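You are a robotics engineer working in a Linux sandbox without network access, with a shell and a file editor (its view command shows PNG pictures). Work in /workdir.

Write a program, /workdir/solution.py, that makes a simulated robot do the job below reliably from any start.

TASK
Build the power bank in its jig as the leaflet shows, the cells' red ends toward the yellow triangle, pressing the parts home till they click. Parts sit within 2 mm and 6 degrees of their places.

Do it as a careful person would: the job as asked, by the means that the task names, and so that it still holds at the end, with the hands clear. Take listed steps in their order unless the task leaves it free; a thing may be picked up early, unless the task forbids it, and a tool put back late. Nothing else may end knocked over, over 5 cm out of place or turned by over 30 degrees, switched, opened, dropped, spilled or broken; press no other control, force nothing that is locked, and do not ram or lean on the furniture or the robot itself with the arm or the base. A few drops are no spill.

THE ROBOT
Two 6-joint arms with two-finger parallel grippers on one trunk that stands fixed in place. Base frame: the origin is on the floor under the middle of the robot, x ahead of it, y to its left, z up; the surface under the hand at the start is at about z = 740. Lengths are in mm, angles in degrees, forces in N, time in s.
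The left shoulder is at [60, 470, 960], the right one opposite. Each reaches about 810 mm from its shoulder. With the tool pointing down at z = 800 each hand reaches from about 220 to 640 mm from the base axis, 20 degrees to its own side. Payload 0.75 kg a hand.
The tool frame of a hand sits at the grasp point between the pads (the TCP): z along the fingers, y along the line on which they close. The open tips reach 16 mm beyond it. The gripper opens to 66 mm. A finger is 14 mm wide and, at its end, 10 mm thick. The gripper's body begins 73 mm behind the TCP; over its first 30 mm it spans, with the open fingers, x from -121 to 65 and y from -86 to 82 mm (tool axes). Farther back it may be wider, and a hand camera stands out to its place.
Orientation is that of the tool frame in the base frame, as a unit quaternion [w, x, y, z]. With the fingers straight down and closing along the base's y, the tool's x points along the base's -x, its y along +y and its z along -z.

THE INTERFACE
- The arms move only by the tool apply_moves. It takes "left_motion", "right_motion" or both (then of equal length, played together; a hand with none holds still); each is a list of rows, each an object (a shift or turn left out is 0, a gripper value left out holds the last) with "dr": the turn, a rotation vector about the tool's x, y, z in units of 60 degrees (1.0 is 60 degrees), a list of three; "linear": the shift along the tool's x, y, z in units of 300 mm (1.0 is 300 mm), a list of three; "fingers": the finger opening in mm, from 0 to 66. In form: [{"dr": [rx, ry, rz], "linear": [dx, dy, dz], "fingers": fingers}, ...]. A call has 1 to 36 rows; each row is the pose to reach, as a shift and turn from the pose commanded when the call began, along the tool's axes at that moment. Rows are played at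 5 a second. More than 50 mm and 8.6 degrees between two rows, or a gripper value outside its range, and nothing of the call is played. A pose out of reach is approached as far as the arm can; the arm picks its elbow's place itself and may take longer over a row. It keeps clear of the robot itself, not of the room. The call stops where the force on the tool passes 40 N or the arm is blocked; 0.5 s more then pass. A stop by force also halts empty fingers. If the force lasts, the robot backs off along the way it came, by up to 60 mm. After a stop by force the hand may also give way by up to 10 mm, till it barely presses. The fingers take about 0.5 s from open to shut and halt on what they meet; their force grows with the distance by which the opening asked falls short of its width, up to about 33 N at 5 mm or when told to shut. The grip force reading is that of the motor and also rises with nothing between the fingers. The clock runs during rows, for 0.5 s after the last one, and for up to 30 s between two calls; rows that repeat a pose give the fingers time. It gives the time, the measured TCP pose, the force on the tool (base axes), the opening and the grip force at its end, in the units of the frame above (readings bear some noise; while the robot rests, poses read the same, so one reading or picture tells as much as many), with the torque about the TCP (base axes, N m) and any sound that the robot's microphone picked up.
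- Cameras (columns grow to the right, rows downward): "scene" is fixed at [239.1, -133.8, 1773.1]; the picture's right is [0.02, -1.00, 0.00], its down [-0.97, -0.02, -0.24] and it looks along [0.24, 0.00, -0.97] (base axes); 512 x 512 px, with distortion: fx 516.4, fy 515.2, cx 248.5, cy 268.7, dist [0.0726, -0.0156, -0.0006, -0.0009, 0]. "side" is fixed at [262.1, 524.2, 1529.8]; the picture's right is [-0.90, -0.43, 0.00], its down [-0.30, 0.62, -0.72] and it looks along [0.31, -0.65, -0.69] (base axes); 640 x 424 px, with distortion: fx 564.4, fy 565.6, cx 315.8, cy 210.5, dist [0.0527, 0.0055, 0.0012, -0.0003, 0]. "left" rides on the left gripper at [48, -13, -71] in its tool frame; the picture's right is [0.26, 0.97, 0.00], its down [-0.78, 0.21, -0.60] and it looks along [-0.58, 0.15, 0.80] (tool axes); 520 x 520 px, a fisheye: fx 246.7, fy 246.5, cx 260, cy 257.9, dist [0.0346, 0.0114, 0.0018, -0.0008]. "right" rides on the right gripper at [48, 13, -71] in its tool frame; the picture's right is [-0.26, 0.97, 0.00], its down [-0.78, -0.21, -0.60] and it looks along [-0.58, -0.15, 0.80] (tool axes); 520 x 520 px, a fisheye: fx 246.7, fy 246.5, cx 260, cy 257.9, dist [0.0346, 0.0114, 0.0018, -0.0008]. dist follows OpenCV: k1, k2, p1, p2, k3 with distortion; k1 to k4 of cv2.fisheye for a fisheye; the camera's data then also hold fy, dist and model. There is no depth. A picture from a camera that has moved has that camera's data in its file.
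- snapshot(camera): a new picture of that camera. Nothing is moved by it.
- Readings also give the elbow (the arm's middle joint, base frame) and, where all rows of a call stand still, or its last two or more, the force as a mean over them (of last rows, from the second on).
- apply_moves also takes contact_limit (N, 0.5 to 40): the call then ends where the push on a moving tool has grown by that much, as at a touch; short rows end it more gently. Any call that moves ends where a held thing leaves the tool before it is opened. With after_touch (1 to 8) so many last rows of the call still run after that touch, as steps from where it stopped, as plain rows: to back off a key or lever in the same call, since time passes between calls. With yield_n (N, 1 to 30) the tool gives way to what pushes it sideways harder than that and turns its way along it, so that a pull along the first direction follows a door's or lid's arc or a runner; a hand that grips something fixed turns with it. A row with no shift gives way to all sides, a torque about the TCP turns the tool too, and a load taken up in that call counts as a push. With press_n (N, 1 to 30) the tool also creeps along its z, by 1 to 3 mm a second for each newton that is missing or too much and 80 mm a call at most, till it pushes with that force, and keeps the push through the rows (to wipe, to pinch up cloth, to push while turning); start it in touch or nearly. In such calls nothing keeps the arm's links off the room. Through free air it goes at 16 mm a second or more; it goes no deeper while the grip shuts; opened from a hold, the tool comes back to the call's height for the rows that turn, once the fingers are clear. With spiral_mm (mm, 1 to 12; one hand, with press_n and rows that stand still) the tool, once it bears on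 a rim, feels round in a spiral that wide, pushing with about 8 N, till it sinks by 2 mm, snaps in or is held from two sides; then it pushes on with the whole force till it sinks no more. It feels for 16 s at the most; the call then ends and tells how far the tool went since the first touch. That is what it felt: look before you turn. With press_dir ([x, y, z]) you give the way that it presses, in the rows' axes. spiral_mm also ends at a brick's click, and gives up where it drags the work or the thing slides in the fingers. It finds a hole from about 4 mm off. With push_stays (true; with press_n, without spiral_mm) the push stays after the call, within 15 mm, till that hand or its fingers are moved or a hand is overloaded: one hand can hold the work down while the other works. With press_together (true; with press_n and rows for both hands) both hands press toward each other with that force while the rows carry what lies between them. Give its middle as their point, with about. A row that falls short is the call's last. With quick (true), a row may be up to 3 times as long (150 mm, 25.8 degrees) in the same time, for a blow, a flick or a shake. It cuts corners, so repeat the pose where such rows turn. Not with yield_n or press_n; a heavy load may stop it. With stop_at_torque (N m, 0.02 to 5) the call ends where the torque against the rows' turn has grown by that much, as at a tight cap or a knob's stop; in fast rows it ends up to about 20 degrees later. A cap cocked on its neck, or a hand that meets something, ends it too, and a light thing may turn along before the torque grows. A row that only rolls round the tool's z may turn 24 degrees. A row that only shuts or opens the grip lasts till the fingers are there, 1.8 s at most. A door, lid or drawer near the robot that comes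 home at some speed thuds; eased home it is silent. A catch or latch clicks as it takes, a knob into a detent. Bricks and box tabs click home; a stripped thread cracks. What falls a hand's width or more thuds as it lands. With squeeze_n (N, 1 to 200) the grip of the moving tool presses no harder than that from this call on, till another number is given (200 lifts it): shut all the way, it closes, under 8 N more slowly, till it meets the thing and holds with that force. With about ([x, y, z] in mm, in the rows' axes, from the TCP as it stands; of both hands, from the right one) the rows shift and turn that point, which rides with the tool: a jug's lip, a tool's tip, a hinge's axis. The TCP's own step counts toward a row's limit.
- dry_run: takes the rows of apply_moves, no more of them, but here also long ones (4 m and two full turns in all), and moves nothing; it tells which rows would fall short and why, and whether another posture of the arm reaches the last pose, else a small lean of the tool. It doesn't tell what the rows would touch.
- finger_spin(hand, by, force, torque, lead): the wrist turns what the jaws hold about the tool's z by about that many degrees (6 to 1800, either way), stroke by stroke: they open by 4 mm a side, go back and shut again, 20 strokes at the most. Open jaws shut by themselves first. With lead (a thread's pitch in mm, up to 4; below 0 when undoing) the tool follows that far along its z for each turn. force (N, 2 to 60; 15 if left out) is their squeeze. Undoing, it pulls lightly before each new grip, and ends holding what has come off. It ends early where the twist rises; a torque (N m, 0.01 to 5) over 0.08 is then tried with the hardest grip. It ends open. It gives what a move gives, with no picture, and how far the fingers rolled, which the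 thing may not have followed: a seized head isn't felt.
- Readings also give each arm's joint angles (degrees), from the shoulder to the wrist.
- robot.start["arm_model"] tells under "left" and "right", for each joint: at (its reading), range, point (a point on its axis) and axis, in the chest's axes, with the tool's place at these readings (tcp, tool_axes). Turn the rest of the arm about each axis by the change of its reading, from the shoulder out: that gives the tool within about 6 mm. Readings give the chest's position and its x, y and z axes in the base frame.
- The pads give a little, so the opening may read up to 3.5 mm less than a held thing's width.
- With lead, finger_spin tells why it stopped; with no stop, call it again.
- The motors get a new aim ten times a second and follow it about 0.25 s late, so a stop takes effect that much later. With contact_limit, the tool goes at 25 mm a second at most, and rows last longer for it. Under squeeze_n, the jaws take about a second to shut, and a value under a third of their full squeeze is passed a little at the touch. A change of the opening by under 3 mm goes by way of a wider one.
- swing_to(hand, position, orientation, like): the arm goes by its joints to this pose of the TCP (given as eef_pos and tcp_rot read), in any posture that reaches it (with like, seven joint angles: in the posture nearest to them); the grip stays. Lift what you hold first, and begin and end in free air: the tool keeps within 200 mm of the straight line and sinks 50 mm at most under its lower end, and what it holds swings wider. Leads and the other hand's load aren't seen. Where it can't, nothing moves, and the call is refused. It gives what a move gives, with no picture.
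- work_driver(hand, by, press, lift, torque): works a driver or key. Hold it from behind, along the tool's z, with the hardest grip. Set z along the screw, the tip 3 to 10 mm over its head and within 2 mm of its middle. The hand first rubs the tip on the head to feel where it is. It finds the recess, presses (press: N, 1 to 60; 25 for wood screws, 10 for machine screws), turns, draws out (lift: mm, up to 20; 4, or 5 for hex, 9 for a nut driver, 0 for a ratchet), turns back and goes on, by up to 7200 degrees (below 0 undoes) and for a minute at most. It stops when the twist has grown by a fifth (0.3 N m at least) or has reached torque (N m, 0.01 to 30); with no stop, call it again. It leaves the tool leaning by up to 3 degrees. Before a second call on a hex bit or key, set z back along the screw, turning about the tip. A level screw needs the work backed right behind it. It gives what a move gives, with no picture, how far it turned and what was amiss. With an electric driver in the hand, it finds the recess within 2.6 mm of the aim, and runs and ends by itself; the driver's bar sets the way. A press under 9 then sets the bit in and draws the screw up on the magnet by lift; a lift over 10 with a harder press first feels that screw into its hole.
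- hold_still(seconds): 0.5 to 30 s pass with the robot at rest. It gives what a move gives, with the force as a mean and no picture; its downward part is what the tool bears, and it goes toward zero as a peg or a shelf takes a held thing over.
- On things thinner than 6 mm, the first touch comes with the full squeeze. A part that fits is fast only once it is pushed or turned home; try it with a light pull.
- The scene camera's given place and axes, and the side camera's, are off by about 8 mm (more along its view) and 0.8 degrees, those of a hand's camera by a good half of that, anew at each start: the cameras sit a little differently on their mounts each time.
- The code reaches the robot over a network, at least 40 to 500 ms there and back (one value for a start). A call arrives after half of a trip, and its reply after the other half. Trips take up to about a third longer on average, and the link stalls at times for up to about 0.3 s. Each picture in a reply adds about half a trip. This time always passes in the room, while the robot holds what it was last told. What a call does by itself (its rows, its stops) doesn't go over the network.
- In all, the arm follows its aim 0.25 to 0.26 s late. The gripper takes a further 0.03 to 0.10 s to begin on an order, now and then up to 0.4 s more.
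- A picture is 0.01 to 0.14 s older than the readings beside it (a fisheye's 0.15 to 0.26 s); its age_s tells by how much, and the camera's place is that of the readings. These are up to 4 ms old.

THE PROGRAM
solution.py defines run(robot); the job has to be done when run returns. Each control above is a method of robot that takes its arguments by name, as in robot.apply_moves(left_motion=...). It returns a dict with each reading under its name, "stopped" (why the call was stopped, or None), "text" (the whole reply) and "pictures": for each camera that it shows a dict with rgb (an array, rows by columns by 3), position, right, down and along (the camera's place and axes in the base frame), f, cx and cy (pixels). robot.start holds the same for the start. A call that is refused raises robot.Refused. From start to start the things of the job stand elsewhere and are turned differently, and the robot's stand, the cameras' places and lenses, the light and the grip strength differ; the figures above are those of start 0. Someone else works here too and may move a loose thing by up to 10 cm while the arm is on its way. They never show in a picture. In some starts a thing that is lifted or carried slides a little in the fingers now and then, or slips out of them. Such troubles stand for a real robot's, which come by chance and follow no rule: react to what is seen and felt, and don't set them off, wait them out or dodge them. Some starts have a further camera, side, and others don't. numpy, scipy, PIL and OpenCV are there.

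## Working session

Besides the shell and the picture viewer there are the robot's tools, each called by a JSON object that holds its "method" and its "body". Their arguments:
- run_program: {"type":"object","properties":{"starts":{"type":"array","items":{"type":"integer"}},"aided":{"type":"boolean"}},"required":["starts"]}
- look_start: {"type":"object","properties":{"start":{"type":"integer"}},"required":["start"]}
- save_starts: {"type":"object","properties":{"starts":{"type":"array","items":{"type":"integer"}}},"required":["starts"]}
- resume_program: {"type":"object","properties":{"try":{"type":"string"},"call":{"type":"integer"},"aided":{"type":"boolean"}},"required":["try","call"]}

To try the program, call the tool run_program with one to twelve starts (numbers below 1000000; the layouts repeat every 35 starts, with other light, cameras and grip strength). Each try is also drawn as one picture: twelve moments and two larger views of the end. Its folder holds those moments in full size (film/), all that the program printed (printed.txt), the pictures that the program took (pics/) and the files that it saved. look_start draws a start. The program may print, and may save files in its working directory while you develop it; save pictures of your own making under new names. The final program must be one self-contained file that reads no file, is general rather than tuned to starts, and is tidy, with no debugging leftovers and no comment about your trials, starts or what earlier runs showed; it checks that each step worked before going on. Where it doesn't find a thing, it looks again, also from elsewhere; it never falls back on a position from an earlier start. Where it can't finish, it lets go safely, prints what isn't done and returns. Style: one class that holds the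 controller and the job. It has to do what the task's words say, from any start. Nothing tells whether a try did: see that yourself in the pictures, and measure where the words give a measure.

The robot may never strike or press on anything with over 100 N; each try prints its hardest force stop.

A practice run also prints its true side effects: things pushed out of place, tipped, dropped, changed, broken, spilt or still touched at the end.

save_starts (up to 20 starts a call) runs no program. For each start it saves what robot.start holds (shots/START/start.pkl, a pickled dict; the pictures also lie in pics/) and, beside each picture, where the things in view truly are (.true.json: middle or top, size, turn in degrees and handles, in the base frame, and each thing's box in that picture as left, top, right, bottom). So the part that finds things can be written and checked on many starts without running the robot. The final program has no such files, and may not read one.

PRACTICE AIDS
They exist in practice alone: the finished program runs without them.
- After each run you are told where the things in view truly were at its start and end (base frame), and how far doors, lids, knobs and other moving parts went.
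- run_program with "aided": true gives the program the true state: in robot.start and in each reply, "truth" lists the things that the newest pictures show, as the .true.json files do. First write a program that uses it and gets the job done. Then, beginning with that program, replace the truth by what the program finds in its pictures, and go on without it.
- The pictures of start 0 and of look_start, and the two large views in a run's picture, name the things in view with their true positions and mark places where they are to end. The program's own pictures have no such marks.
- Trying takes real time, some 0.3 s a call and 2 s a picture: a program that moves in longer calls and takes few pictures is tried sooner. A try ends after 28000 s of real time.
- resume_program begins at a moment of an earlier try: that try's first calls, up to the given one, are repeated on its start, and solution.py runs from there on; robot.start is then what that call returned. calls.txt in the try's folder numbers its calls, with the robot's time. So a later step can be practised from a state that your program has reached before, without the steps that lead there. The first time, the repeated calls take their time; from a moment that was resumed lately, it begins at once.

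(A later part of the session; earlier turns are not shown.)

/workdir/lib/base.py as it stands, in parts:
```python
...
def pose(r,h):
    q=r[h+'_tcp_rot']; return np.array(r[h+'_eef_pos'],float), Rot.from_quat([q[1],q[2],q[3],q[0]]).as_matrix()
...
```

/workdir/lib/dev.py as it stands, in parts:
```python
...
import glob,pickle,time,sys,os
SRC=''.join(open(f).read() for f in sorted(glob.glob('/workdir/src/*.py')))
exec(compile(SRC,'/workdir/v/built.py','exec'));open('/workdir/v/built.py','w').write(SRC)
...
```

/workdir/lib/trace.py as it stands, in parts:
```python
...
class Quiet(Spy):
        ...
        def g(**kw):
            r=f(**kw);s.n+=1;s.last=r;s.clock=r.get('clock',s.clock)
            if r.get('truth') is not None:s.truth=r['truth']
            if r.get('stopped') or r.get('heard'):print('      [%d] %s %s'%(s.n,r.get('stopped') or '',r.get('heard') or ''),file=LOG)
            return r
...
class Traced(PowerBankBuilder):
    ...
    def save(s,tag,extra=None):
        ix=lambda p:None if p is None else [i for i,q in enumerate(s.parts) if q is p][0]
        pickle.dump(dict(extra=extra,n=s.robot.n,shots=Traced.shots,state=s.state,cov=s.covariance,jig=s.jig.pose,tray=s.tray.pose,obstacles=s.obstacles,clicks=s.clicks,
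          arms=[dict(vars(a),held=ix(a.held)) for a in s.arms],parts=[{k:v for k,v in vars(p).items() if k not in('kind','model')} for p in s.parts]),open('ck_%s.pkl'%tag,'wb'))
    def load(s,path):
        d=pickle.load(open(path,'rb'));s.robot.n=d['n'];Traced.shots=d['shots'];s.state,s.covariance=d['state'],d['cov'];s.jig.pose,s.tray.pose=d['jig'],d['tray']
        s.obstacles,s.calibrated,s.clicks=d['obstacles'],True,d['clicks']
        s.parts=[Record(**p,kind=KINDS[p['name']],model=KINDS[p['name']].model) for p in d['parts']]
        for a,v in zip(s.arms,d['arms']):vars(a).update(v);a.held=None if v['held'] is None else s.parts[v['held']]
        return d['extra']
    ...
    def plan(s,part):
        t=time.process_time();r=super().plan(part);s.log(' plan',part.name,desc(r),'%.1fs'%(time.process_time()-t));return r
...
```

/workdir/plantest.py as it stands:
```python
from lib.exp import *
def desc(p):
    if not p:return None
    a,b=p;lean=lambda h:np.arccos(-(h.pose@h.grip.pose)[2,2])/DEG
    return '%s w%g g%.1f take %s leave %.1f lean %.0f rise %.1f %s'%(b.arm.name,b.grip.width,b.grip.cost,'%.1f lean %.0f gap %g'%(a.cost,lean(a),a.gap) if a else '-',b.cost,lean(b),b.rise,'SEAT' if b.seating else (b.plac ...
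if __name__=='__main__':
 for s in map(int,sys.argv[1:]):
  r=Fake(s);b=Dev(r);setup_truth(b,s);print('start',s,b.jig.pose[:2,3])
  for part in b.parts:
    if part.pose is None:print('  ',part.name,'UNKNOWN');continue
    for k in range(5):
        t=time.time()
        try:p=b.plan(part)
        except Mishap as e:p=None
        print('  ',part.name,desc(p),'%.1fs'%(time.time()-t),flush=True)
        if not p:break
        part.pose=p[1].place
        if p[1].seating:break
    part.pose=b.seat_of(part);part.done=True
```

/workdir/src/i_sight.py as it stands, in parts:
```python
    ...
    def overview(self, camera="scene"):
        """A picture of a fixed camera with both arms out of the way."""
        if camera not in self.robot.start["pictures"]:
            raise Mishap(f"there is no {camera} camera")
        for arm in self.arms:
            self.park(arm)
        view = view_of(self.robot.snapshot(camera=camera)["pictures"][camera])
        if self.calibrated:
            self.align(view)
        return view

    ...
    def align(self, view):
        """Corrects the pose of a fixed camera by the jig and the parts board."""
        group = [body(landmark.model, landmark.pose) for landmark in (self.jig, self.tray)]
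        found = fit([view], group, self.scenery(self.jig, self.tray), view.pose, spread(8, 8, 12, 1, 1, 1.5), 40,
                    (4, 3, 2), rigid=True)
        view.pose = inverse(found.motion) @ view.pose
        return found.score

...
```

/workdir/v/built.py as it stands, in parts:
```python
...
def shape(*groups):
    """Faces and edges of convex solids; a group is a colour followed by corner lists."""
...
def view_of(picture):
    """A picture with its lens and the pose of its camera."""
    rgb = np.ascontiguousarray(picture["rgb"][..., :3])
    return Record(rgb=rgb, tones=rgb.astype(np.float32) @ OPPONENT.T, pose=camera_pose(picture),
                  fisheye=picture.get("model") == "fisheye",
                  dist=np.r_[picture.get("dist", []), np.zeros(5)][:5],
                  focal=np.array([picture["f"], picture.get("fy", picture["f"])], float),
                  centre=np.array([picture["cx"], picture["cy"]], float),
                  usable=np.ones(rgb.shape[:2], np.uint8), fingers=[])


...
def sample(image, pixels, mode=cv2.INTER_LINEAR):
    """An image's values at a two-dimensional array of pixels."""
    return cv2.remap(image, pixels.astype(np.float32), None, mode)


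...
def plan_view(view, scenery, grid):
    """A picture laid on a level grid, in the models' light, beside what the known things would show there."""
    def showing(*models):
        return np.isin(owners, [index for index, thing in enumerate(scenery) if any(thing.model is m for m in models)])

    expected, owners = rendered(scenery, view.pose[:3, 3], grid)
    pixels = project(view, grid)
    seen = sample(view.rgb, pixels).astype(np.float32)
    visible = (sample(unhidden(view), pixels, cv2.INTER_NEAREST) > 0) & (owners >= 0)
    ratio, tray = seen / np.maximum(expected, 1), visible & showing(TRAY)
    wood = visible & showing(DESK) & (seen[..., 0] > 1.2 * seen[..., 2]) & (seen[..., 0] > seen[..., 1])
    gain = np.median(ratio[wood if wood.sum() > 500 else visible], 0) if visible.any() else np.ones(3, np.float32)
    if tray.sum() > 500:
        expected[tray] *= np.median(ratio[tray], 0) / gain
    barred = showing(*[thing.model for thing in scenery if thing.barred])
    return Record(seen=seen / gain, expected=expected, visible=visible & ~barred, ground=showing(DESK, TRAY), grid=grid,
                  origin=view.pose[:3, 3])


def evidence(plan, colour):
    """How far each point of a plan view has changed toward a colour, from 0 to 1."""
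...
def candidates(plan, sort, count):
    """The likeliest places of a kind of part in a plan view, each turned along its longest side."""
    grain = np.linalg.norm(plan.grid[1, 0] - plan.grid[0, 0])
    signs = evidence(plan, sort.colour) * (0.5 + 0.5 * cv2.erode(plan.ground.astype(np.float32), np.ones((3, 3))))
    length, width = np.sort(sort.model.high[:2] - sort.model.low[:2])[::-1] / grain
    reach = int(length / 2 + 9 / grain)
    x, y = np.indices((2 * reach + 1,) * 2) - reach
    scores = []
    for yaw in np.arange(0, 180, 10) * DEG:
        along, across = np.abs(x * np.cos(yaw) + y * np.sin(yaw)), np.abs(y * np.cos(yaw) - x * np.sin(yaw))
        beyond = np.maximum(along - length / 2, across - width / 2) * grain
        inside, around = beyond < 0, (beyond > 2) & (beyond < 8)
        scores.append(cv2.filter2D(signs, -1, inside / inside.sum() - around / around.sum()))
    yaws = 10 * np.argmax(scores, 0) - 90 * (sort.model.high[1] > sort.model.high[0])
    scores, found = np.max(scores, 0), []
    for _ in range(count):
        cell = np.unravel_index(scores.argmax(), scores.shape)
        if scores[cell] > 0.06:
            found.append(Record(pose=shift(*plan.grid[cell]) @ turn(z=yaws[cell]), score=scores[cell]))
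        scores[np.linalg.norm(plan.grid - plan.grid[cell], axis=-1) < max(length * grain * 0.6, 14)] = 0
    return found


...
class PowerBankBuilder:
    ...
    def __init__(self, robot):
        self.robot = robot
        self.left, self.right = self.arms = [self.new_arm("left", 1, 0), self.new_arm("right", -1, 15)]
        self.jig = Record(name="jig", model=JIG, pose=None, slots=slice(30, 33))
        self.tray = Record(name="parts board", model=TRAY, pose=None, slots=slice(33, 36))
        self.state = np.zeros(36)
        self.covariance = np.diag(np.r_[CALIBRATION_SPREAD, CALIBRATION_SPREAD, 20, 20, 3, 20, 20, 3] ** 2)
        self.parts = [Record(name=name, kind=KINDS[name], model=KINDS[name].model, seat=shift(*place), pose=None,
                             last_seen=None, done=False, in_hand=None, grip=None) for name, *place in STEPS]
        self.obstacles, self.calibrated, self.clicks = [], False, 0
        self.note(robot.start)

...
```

```bash
cd /workdir; cat > ed.py <<'EOF'
def sub(f,a,b):
    f=f if '/' in f else [g for g in __import__('glob').glob('/workdir/src/*.py') if g.split('/')[-1].startswith(f)][0]
    s=open(f).read();assert s.count(a)==1,(f,a,s.count(a));open(f,'w').write(s.replace(a,b))
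EOF
./py - <<'EOF'
from ed import sub
sub('d_','''usable=np.ones(rgb.shape[:2], np.uint8), fingers=[])''','''usable=np.ones(rgb.shape[:2], np.uint8), novelty=np.ones(rgb.shape[:2], np.float32), fingers=[])''')
sub('g_','''                  origin=view.pose[:3, 3])''','''                  origin=view.pose[:3, 3], novelty=sample(view.novelty, pixels))''')
sub('g_','''    signs = evidence(plan, sort.colour) * (0.5''','''    signs = evidence(plan, sort.colour) * plan.novelty * (0.5''')
sub('i_','''        """A picture of a fixed camera with both arms out of the way."""''','''        """A picture of a fixed camera with both arms out of the way; what has changed since its first is marked."""''')
sub('i_','''        if self.calibrated:
            self.align(view)''','''        change = cv2.GaussianBlur(view.tones - self.first_tones.setdefault(camera, view.tones), None, 1.5)
        view.novelty = np.clip(np.linalg.norm(change, axis=-1) / 6, 1, 3)
        if self.calibrated:
            self.align(view)''')
sub('h_','''self.obstacles, self.calibrated, self.clicks = [], False, 0''','''self.obstacles, self.first_tones, self.calibrated, self.clicks = [], {}, False, 0''')
sub('/workdir/lib/trace.py','obstacles=s.obstacles,clicks','obstacles=s.obstacles,first=s.first_tones if tag.startswith("step") else {},clicks')
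sub('/workdir/lib/trace.py',"s.obstacles,s.calibrated,s.clicks=d['obstacles'],True,d['clicks']","s.obstacles,s.calibrated,s.clicks,s.first_tones=d['obstacles'],True,d['clicks'],d.get('first',{})")
EOF
df -h /workdir | tail -1
```

```text
/dev/vda        252G  2.2G   79G   3% /
```

{"method": "run_program", "body": {"starts": [0,1,3], "aided": true}}

```text
start 0: the program ran to its end; ended at 2068 s after 802 calls; force stops 0; side effects: none; picture: runs/023_start0/film.png
truly, at the start (base frame, mm): lower shell middle [378.0, -57.0, 760.0], turned -90.0 degrees; upper shell middle [378.0, -137.0, 759.0], turned -90.0 degrees; lithium cell middle [308.0, -341.0, 749.0], turned 39.0 degrees; lithium cell middle [622.0, -338.0, 749.0], turned 160.0 degrees; lithium cell middle [438.0, -325.0, 749.0], turned -89.0 degrees; lithium cell middle [367.0, -254.0, 754.0], turned 131.0 degrees; charge board middle [530.0, -57.0, 755.0], turned -90.0 degrees; charge indicator middle [530.0, -115.0, 758.0], turned -90.0 degrees; power button middle [608.0, -111.0, 747.0], turned -110.0 degrees; indicator window middle [530.0, -205.0, 755.0], turned -90.0 degrees; port panel middle [526.0, -345.0, 749.0], turned -34.0 degrees; torch panel middle [571.0, -211.0, 754.0], turned -177.0 degrees; replacement screen middle [355.0, -433.0, 754.0], turned -90.0 degrees; pressure plate middle [515.0, -433.0, 757.0], turned -90.0 degrees; power bank parts board middle [430.0, -165.0, 751.0], turned -90.0 degrees; purple phone middle [355.0, -525.0, 757.0], turned -90.0 degrees
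truly, at the end (base frame, mm): lower shell middle [415.0, 50.0, 767.0], turned -90.0 degrees; upper shell middle [378.0, -137.0, 759.0], turned -90.0 degrees; lithium cell middle [460.0, 39.0, 771.0], turned -89.0 degrees; lithium cell middle [392.0, 62.0, 771.0], turned -91.0 degrees; lithium cell middle [392.0, 39.0, 771.0], turned -89.0 degrees; lithium cell middle [460.0, 61.0, 771.0], turned -89.0 degrees; charge board middle [346.0, 50.0, 771.0], turned -90.0 degrees; charge indicator middle [346.0, 57.0, 775.0], turned -92.0 degrees; power button middle [346.0, 38.0, 778.0], turned -179.0 degrees; indicator window middle [530.0, -205.0, 755.0], turned -90.0 degrees; port panel middle [526.0, -345.0, 749.0], turned -34.0 degrees; torch panel middle [293.0, -6.0, 749.0], turned 0.0 degrees; bed pad middle [355.0, -617.0, 755.0], turned -90.0 degrees; purple phone middle [355.0, -525.0, 757.0], turned -90.0 degrees; phone board middle [435.0, -525.0, 746.0], turned -90.0 degrees; end stop middle [480.0, -619.0, 760.0], turned -90.0 degrees
Stopped: the torch panel is not built in: the fingers missed the torch panel.
Not built in: torch panel, port panel, upper shell, window.

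start 1: the program ran to its end; ended at 2246 s after 743 calls; force stops 2, the hardest at 40 N; side effects: none; picture: runs/023_start1/film.png
truly, at the start (base frame, mm): lower shell middle [372.0, -59.0, 760.0], turned -90.0 degrees; upper shell middle [372.0, -139.0, 759.0], turned -90.0 degrees; lithium cell middle [379.0, -214.0, 754.0], turned 33.0 degrees; lithium cell middle [341.0, -350.0, 749.0], turned 77.0 degrees; lithium cell middle [626.0, -343.0, 749.0], turned -126.0 degrees; lithium cell middle [628.0, -85.0, 749.0], turned -52.0 degrees; charge board middle [524.0, -60.0, 755.0], turned -90.0 degrees; charge indicator middle [524.0, -118.0, 758.0], turned -90.0 degrees; power button middle [561.0, -13.0, 747.0], turned 172.0 degrees; indicator window middle [523.0, -208.0, 755.0], turned -90.0 degrees; port panel middle [441.0, -358.0, 749.0], turned -92.0 degrees; torch panel middle [569.0, -293.0, 754.0], turned 7.0 degrees; power bank jig middle [415.0, 50.0, 753.0], turned -90.0 degrees; replacement screen middle [355.0, -433.0, 754.0], turned -90.0 degrees; pressure plate middle [515.0, -433.0, 757.0], turned -90.0 degrees; purple phone middle [355.0, -525.0, 757.0], turned -90.0 degrees
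truly, at the end (base frame, mm): lower shell middle [415.0, 50.0, 767.0], turned -90.0 degrees; upper shell middle [372.0, -139.0, 759.0], turned -90.0 degrees; lithium cell middle [460.0, 61.0, 771.0], turned -91.0 degrees; lithium cell middle [392.0, 61.0, 771.0], turned 90.0 degrees; lithium cell middle [392.0, 38.0, 771.0], turned -90.0 degrees; lithium cell middle [460.0, 39.0, 771.0], turned -90.0 degrees; charge board middle [523.0, -60.0, 755.0], turned -90.0 degrees; charge indicator middle [523.0, -118.0, 758.0], turned -90.0 degrees; power button middle [561.0, -13.0, 747.0], turned 172.0 degrees; indicator window middle [523.0, -208.0, 755.0], turned -90.0 degrees; port panel middle [441.0, -358.0, 749.0], turned -92.0 degrees; torch panel middle [569.0, -293.0, 754.0], turned 7.0 degrees; bed pad middle [355.0, -617.0, 755.0], turned -90.0 degrees; purple phone middle [355.0, -525.0, 757.0], turned -90.0 degrees; folded blue t-shirt middle [455.0, 646.0, 769.0], turned -89.0 degrees; folded blue t-shirt middle [461.0, 638.0, 749.0], turned -91.0 degrees
Stopped: the charge board is not built in: the charge board is not where it was.
Not built in: charge board, indicator, button, torch panel, port panel, upper shell, window.

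start 3: the program ran to its end; ended at 2260 s after 874 calls; force stops 4, the hardest at 40 N; side effects: none; picture: runs/023_start3/film.png
truly, at the start (base frame, mm): lower shell middle [328.0, -7.0, 760.0], turned -90.0 degrees; upper shell middle [328.0, -87.0, 759.0], turned -90.0 degrees; lithium cell middle [427.0, -185.0, 754.0], turned 159.0 degrees; lithium cell middle [323.0, -169.0, 754.0], turned -67.0 degrees; lithium cell middle [417.0, -311.0, 749.0], turned 38.0 degrees; lithium cell middle [556.0, -3.0, 752.0], turned -60.0 degrees; charge board middle [480.0, -7.0, 755.0], turned -90.0 degrees; charge indicator middle [480.0, -65.0, 758.0], turned -90.0 degrees; power button middle [366.0, -297.0, 747.0], turned -50.0 degrees; indicator window middle [480.0, -155.0, 755.0], turned -90.0 degrees; port panel middle [621.0, -206.0, 749.0], turned 65.0 degrees; torch panel middle [612.0, -315.0, 749.0], turned -172.0 degrees; power bank jig middle [365.0, 100.0, 753.0], turned -90.0 degrees; pressure plate middle [465.0, -383.0, 757.0], turned -90.0 degrees; power bank parts board middle [380.0, -115.0, 751.0], turned -90.0 degrees; replacement screen middle [305.0, -383.0, 754.0], turned -90.0 degrees
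truly, at the end (base frame, mm): lower shell middle [365.0, 100.0, 767.0], turned -90.0 degrees; upper shell middle [365.0, 100.0, 777.0], turned -90.0 degrees; lithium cell middle [342.0, 89.0, 771.0], turned -90.0 degrees; lithium cell middle [342.0, 111.0, 771.0], turned -91.0 degrees; lithium cell middle [410.0, 112.0, 772.0], turned -91.0 degrees; lithium cell middle [410.0, 89.0, 771.0], turned -89.0 degrees; charge board middle [295.0, 100.0, 771.0], turned -91.0 degrees; charge indicator middle [295.0, 107.0, 775.0], turned -90.0 degrees; power button middle [295.0, 88.0, 778.0], turned 78.0 degrees; indicator window middle [295.0, 107.0, 784.0], turned -92.0 degrees; port panel middle [280.0, 100.0, 771.0], turned -90.0 degrees; torch panel middle [450.0, 100.0, 771.0], turned -91.0 degrees; bed pad middle [305.0, -567.0, 755.0], turned -90.0 degrees; purple phone middle [305.0, -475.0, 757.0], turned -90.0 degrees; end stop middle [430.0, -569.0, 760.0], turned -90.0 degrees; phone board middle [385.0, -475.0, 746.0], turned -90.0 degrees
The power bank is built.
```

```bash
cd /workdir; wc runs/023_start*/log.txt; cut -c1-170 runs/023_start3/log.txt | head -120
```

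```text
   295   5188  28511 runs/023_start0/log.txt
   291   5369  29394 runs/023_start1/log.txt
   427   7820  42909 runs/023_start3/log.txt
  1013  18377 100814 total
   7    15 overview scene
   7    15 obstacles (372.7 86.5 740.0 h0.1 up1.00) (387.5 -128.2 740.0 h0.1 up1.00) [ 240. -472.]-[ 550. -360.] [ 252. -460.]-[ 538. -372.] [632. -82.]-[849. 329.]
  22    56 calibrate left 6 [ -0.26   0.14  -0.21  -1.3   -0.55   3.92  -0.69   0.54  -0.02   5.66   0.99 -10.46  -0.23  -0.38  -0.44]
  41   111 calibrate right 6 [-0.04  0.15 -0.26 -0.18 -0.34 -1.61  0.16  0.01  0.35  2.07 -0.47  2.52  0.11  0.01  0.56]
  44   124 overview scene
  44   124 obstacles (368.1 97.8 740.0 h0.0 up1.00) (383.1 -116.7 740.0 h-0.0 up1.00) [ 235. -457.]-[ 543. -347.] [ 247. -445.]-[ 531. -359.] [627. -93.]-[845. 338.]
  45   124 overview scene
  51   143   locate lower shell at [331.  -9.] 0.76 m1122 (331.5 -8.1 759.4 h-0.1 up1.00) TRUE(328 -7 760 h0 t0) #1 3.8s
  56   159   locate upper shell at [331. -88.] 0.96 m464 (331.6 -87.4 759.0 h-0.0 up1.00) TRUE(328 -87 759 h0 t0) #2 2.0s
  61   175   locate cell at [555.  -8.] 0.68 m104 (558.6 -4.0 751.3 h30.0 up1.00) TRUE(556 -3 752 h30 t5) #3 1.1s
  67   193   locate cell at [ 433. -182.] 0.82 m189 (430.1 -185.6 754.0 h-111.1 up1.00) TRUE(427 -185 754 h-111 t0) #4 1.0s
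  72   210   locate cell at [ 426. -320.] 0.70 m144 (420.5 -311.9 749.3 h128.2 up1.00) TRUE(417 -311 749 h128 t56) #5 1.4s
  77   225   locate cell at [ 319. -174.] 0.75 m164 (325.9 -169.9 753.6 h22.8 up1.00) TRUE(323 -169 754 h23 t0) #6 1.4s
  83   244   locate port panel at [ 622. -207.] 0.73 m102 (623.6 -206.5 749.2 h155.1 up1.00) TRUE(621 -206 749 h155 t0) #7 3.7s
  88   262   locate charge board at [483.  -8.] 0.65 m182 (483.4 -8.0 755.1 h0.1 up1.00) TRUE(480 -7 755 h0 t0) #8 1.9s
  94   276   locate charge board at [ 224. -398.] 0.24 m-15 (233.4 -376.9 767.8 h-179.4 up-1.00) TRUE(480 -7 755 h0 t0) #9 2.7s
 100   290   locate charge board at [ 408. -332.] 0.31 m-3 (425.4 -351.8 745.2 h-89.1 up-1.00) TRUE(480 -7 755 h0 t0) #10 2.6s
 106   310   locate torch panel at [ 617. -320.] 0.85 m131 (615.0 -315.7 749.6 h-82.2 up1.00) TRUE(612 -315 749 h-82 t0) #11 2.2s
 112   328   locate indicator at [484. -66.] 0.90 m230 (483.5 -65.8 758.1 h-0.1 up1.00) TRUE(480 -65 758 h0 t0) #12 2.0s
 117   342   locate window at [ 484. -156.] 0.86 m78 (483.6 -155.5 754.2 h-0.3 up1.00) TRUE(480 -155 755 h0 t0) #13 1.8s
 123   362   locate button at [ 368. -297.] 0.97 m51 (369.6 -297.2 747.0 h138.6 up1.00) TRUE(366 -297 747 h40 t0) #14 1.8s
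 123   362 STEP 0 lower shell cpu 75 mem 223
 123   362  plan lower shell left w47.8 g0.0 take 0.0 lean 0 gap 63.8 leave 0.0 lean 0 rise 0.0 SEAT 0.1s
 128   380   refit lower shell 0.80 1188 [-0.25 -0.07 -0.14  0.06 -0.03 -0.02] (331.6 -8.1 759.3 h-0.0 up1.00) TRUE(328 -7 760 h0 t0) #15
 130   383   refit lower shell 0.79 2485 [-0.09 -0.   -0.14 -0.16  0.07 -0.02] (331.5 -8.1 759.2 h-0.1 up1.00) TRUE(328 -7 760 h0 t0) #16
 131   388   settle True 1 [0.16 0.12 0.58]
 134   392   held 0.79 1355 gap 47.2 [-0.17  0.05 -0.22  0.13 -0.1   0.1 ]  (331.1 -6.6 778.6 h-0.1 up1.00) TRUE(328 -6 780 h0 t0) #17
 136   395   held 0.82 1355 gap 47.2 [-0.02 -0.03  0.01 -0.07 -0.02 -0.  ]  (367.5 99.2 791.4 h0.1 up1.00) TRUE(364 100 792 h0 t0) #18
 136   395   asm 0.96 114 jig [-0.23 -0.16  0.09 -0.24  0.08 -0.2 ] shell in jig 
 138   398   held 0.82 1354 gap 47.2 [-0.01 -0.01  0.    0.01  0.02 -0.  ]  (367.0 98.6 777.3 h-0.2 up1.00) TRUE(364 100 778 h0 t1) #19
 138   398   asm 0.96 229 jig [-0.2  -0.14 -0.09 -0.15 -0.12 -0.09] shell in jig 
 144   419   settle False 6 [-0.03  0.35 -0.94]
 145   422   release (368.6 98.8 766.6 h-0.0 up1.00) seat (368.4 98.8 766.0 h-0.0 up1.00) gap 47.2 [-1.6  3.1  6.4]
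 149   428   asm 0.94 391 jig [ 0.04 -0.16 -0.06 -0.09  0.   -0.13] shell in jig 
 149   428   refit lower shell 0.82 1253 [-0.23  0.44  0.2   0.15 -0.05  0.03] (368.4 99.2 766.2 h-0.0 up1.00) TRUE(365 100 767 h0 t0) #20
 149   428 DONE lower shell TRUE(365 100 767 h0 t0)
 149   428 STEP 1 cell cpu 80 mem 223
 149   428  plan cell right w18 g0.7 take 0.0 lean 2 gap 34 leave 0.0 lean 0 rise 0.0 (array([250.,  40., 749.]), 180, 'up1.0') 1.5s
 154   447   refit cell 0.75 176 [ 0.02 -0.19 -0.29 -0.62 -0.23 -0.13] (326.3 -169.9 753.3 h22.7 up1.00) TRUE(323 -169 754 h23 t0) #21
 156   450   refit cell 0.70 379 [ 0.2   0.03 -0.35  0.   -0.7   0.16] (326.5 -169.8 753.0 h22.8 up1.00) TRUE(323 -169 754 h23 t0) #22
 160   464   settle True 4 [-0.46 -0.07 -0.47]
 163   468   held 0.57 242 gap 17.7 [-0.53 -0.07 -0.25  0.   -1.06  0.16]  (326.2 -169.7 775.2 h23.2 up1.00) TRUE(322 -169 776 h23 t1) #23
 166   478   held 0.61 232 gap 17.7 [-0.77 -0.06  0.74 -0.02 -1.21  0.18]  (247.6 39.8 764.8 h179.6 up1.00) TRUE(245 40 768 h-180 t2) #24
 168   484   release (250.5 41.0 749.2 h179.9 up1.00) seat (345.2 110.5 770.4 h0.1 up1.00) gap 17.7 [1.4 4.2 4.8]
 172   490   refit cell 0.70 200 [ 0.42 -0.34 -1.01  0.11 -1.22 -0.31] (250.9 40.7 748.1 h179.7 up1.00) TRUE(248 41 749 h-180 t1) #25
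 172   490  plan cell left w18 g0.7 take 0.4 lean 8 gap 34 leave 2.1 lean 0 rise 5.2 SEAT 0.5s
 177   508   refit cell 0.85 167 [-0.11 -0.54 -0.35  0.13  1.05  0.28] (250.5 40.3 747.7 h-180.0 up1.00) TRUE(248 41 749 h-180 t1) #26
 179   511   refit cell 0.78 363 [-0.01  0.1   0.26  0.16 -0.37 -0.03] (250.5 40.4 748.0 h180.0 up1.00) TRUE(248 41 749 h-180 t1) #27
 181   519   settle True 2 [ 0.17 -0.6   0.4 ]
 184   523   held 0.66 216 gap 17.3 [ 0.27  0.15 -0.47 -0.04 -0.19 -0.41]  (250.6 39.8 769.3 h-179.5 up0.99) TRUE(248 41 770 h-180 t0) #28
 187   532   held 0.58 196 gap 17.3 [-0.68  0.26  1.08  0.   -5.3   0.57]  (346.2 111.4 797.7 h-0.9 up1.00) TRUE(342 112 800 h-1 t7) #29
 187   532   asm 0.81 600 jig [ 0.03 -0.04  0.24  0.09  0.02 -0.14] shell in jig [-0.23  0.43  0.02]
 189   536   held 0.66 195 gap 17.3 [-0.12  0.06  0.26  0.   -1.12  0.16]  (344.9 111.9 785.4 h-0.0 up1.00) TRUE(341 112 789 h1 t9) #30
 189   536   asm 0.81 617 jig [-0.03  0.02  0.22  0.02 -0.07 -0.01] shell in jig [-0.22  0.43  0.02]
 194   554   settle True 5 [ 0.19  0.38 -0.69]
 195   557   release (345.2 111.6 775.0 h0.1 up1.00) seat (344.7 110.7 770.6 h0.1 up1.00) gap 17.3 [-1.3  4.   4.6]
 199   562   asm 0.81 907 jig [ 0.22 -0.67  0.36  0.56 -0.14  0.08] shell in jig [-0.27  0.39  0.07]
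 199   562   refit cell 0.71 185 [-0.46 -0.5   1.59 -0.93  9.52  0.58] (344.3 109.4 779.4 h0.8 up0.99) TRUE(342 111 779 h2 t12) #31
 199   562  plan cell left w18 g0.0 take 0.6 lean 9 gap 34 leave 2.1 lean 1 rise 5.2 SEAT 0.3s
 201   565   refit cell 0.73 166 [-0.22  0.2   0.81  0.6   1.06 -0.22] (344.0 109.7 780.2 h0.7 up0.98) TRUE(342 111 779 h2 t12) #32
 203   568   refit cell 0.68 354 [-0.31 -0.15  0.07  0.33 -0.01 -0.16] (343.7 109.5 780.3 h0.6 up0.98) TRUE(342 111 779 h2 t12) #33
 206   579   settle True 3 [0.52 0.4  0.02]
      [208] stopped in row 7 (left hand): the held thing left the tool; the commanded pose is now the measured one 
 208   584 RECOVER the left arm was stopped: stopped in row 7 (left hand): the held thing left the tool; the commanded pose is now the measured one
 215   598   locate cell at [344. 109.] 0.73 m112 (345.1 110.2 776.8 h-0.1 up0.99) TRUE(342 111 778 h0 t10) #34 2.1s
 218   609   settle True 2 [-0.48  0.38  0.51]
 220   613   push left 4 [-0.77  0.36  7.3 ] [-3.4  4.2  3.7]
 221   615   push left 8 [-0.66  0.76  6.8 ] [-1.1 -0.2  8.9]
 222   617   push left 12 [-0.98  1.67  3.5 ] [ 4.8 -7.2 13. ]
      [223]  snap
 223   619   push left 16 [-1.76  2.18 -0.1 ] [ 2.4 -4.  16.4]
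 224   621 DONE cell TRUE(342 112 771 h-1 t20)
 224   621 STEP 2 cell cpu 100 mem 223
 224   621  plan cell right w18 g0.7 take 0.0 lean 2 gap 34 leave 0.0 lean 0 rise 0.0 (array([248.,  42., 749.]), 180, 'up1.0') 2.3s
 229   640   refit cell 0.80 180 [ 0.12  0.23 -0.63 -0.73  0.58 -0.07] (420.6 -310.9 748.7 h128.2 up1.00) TRUE(417 -311 749 h128 t56) #35
 231   643   refit cell 0.77 375 [-0.26  0.22 -0.58  0.8   0.45 -0.01] (420.3 -310.7 748.1 h128.2 up1.00) TRUE(417 -311 749 h128 t56) #36
 232   647   settle True 1 [ 0.67  0.27 -0.12]
 235   652   held 0.77 251 gap 17.5 [ 0.09  0.03 -0.71  0.06  1.24  1.17]  (419.3 -310.6 771.4 h126.8 up1.00) TRUE(416 -311 772 h127 t57) #37
 237   657   held 0.63 228 gap 17.5 [-0.04  0.04 -0.2   0.03 -0.14 -0.2 ]  (247.8 41.5 768.2 h-179.6 up1.00) TRUE(245 42 769 h-178 t57) #38
 239   664   release (248.0 42.4 749.2 h-179.9 up1.00) seat (412.9 111.0 770.4 h0.2 up1.00) gap 17.5 [ -6.5 -17.9   4.4]
 243   669   refit cell 0.69 204 [-0.03 -0.03 -0.91  0.09 -1.37 -0.23] (248.0 42.4 748.2 h179.8 up1.00) TRUE(245 43 749 h-180 t54) #39
 243   669  plan cell left w18 g0.7 take 0.3 lean 1 gap 34 leave 2.1 lean 0 rise 5.2 SEAT 0.5s
 248   687   refit cell 0.80 162 [ 0.97 -0.45 -0.77 -0.32  0.66  0.29] (248.9 42.0 747.4 h-179.9 up1.00) TRUE(245 43 749 h-180 t54) #40
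 250   690   refit cell 0.77 331 [ 0.29  0.12 -0.6  -0.04 -0.44 -0.03] (249.2 42.1 746.8 h-180.0 up1.00) TRUE(245 43 749 h-180 t54) #41
 252   698   settle True 2 [-0.06 -0.18  0.76]
 255   702   held 0.68 202 gap 17.3 [ 0.8   0.25 -0.92  0.    0.21  0.06]  (247.7 43.2 767.9 h-179.9 up1.00) TRUE(244 44 770 h-180 t53) #42
 259   713   held 0.35 189 gap 17.3 [-0.  0.  0.  0.  0.  0.]  (412.0 110.2 799.4 h0.6 up1.00) TRUE(410 110 801 h2 t53) #43
 259   713   asm 0.78 670 jig [ 0.54  0.25  0.64  0.38 -0.1  -0.03] shell in jig [-0.32  0.39  0.05]
 261   716   held 0.39 193 gap 17.3 [-0.  0.  0.  0.  0.  0.]  (413.3 110.2 788.7 h0.1 up1.00) TRUE(411 111 791 h2 t53) #44
 261   716   asm 0.79 712 jig [ 0.42  0.05  0.59  0.3  -0.06 -0.11] shell in jig [-0.33  0.38  0.04]
 265   731   settle True 4 [-0.13  0.05 -0.84]
 266   734   release (412.9 111.1 778.2 h-0.1 up1.00) seat (412.9 111.2 771.1 h0.1 up1.00) gap 17.3 [0.6 0.5 5.8]
 270   740   asm 0.72 985 jig [ 0.31 -0.    0.57  0.27  0.01 -0.07] shell in jig [-0.28  0.36  0.04]
 270   740   refit cell 0.64 179 [ 1.52  0.57  2.22  0.54 -6.24  0.41] (414.3 111.7 780.2 h0.5 up0.99) TRUE(410 111 778 h7 t54) #45
 270   740   locate cell at [414. 112.] 0.65 m65 (414.5 111.8 780.5 h0.5 up0.99) TRUE(410 111 778 h7 t54) #46 1.7s
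 270   740  plan cell left w18 g0.0 take 0.3 lean 6 gap 34 leave 2.1 lean 0 rise 5.2 SEAT 0.2s
 272   745   refit cell 0.85 165 [-0.89  0.24  0.63  0.51 -0.01 -0.4 ] (413.4 112.0 780.9 h0.0 up0.99) TRUE(410 111 778 h7 t54) #47
 274   748   refit cell 0.81 352 [ 0.26  0.01  0.04  0.17 -0.34  0.13] (413.6 112.0 780.9 h0.1 up0.99) TRUE(410 111 778 h7 t54) #48
 277   760   settle True 3 [ 0.11 -0.53 -0.  ]
 280   763   held 0.44 192 gap 17.7 [-0.04 -0.28  1.21 -0.08  0.37 -0.46]  (412.0 113.9 799.4 h0.3 up0.99) TRUE(409 114 798 h6 t54) #49
 282   767   held 0.45 179 gap 17.7 [-0.18 -0.01  0.02 -0.04 -0.65  0.18]  (412.5 109.9 800.3 h-0.2 up1.00) TRUE(409 110 799 h-3 t52) #50
 282   767   asm 0.74 684 jig [-0.02 -0.11  0.57  0.19 -0.02 -0.08] shell in jig [-0.32  0.36  0.03]
 284   771   held 0.48 168 gap 17.7 [-0.06 -0.01  0.08 -0.04 -0.09  0.  ]  (413.3 110.5 790.2 h-0.2 up1.00) TRUE(410 111 789 h-2 t52) #51
 284   771   asm 0.75 737 jig [ 0.16 -0.16  0.36  0.2  -0.1  -0.08] shell in jig [-0.35  0.36  0.03]
 290   792   settle False 6 [ 0.1  -0.84  0.64]
 291   796   release (413.6 111.1 778.5 h0.1 up1.00) seat (412.5 111.0 770.9 h0.1 up1.00) gap 17.7 [ 4.6 -3.9  6. ]
 295   801   asm 0.74 956 jig [ 0.28 -0.16  0.37  0.37  0.    0.07] shell in jig [-0.31  0.31  0.04]
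 295   801   refit cell 0.78 180 [ 0.73  0.19  0.32  0.8  -0.63 -0.06] (413.4 111.2 778.2 h0.2 up1.00) TRUE(410 111 777 h-1 t47) #52
 298   810   settle True 2 [ 0.28 -0.11  1.41]
 300   815   push left 4 [-0.97  1.06  5.76] [ 4.3 -3.3  5.6]
 301   817   push left 8 [-1.18  2.22  4.75] [ 6.8 -4.7 10.4]
      [302]  snap
 302   819   push left 12 [-1.4   2.83  0.56] [ 5.2 -3.2 10.6]
 303   821 DONE cell TRUE(410 112 772 h0 t36)
 303   821 STEP 3 cell cpu 125 mem 223
 303   821  plan cell right w18 g0.7 take 0.5 lean 8 gap 34 leave 5.8 lean 12 rise 9.8 SEAT 1.0s
 307   836   refit cell 0.95 137 [ 0.03 -0.3  -0.59  0.92  0.06  0.26] (429.8 -184.5 753.4 h-110.7 up1.00) TRUE(427 -185 754 h-111 t0) #53
 309   838   refit cell 0.92 289 [ 0.    0.04 -0.49  0.21 -0.62 -0.  ] (429.8 -184.5 752.9 h-110.7 up1.00) TRUE(427 -185 754 h-111 t0) #54
 311   846   settle True 2 [-0.21  0.06  1.1 ]
 314   851   held 0.87 176 gap 17.3 [-0.23 -0.05 -0.36 -0.02  0.15  0.18]  (429.6 -184.2 774.4 h-110.4 up1.00) TRUE(427 -185 776 h-111 t1) #55
```

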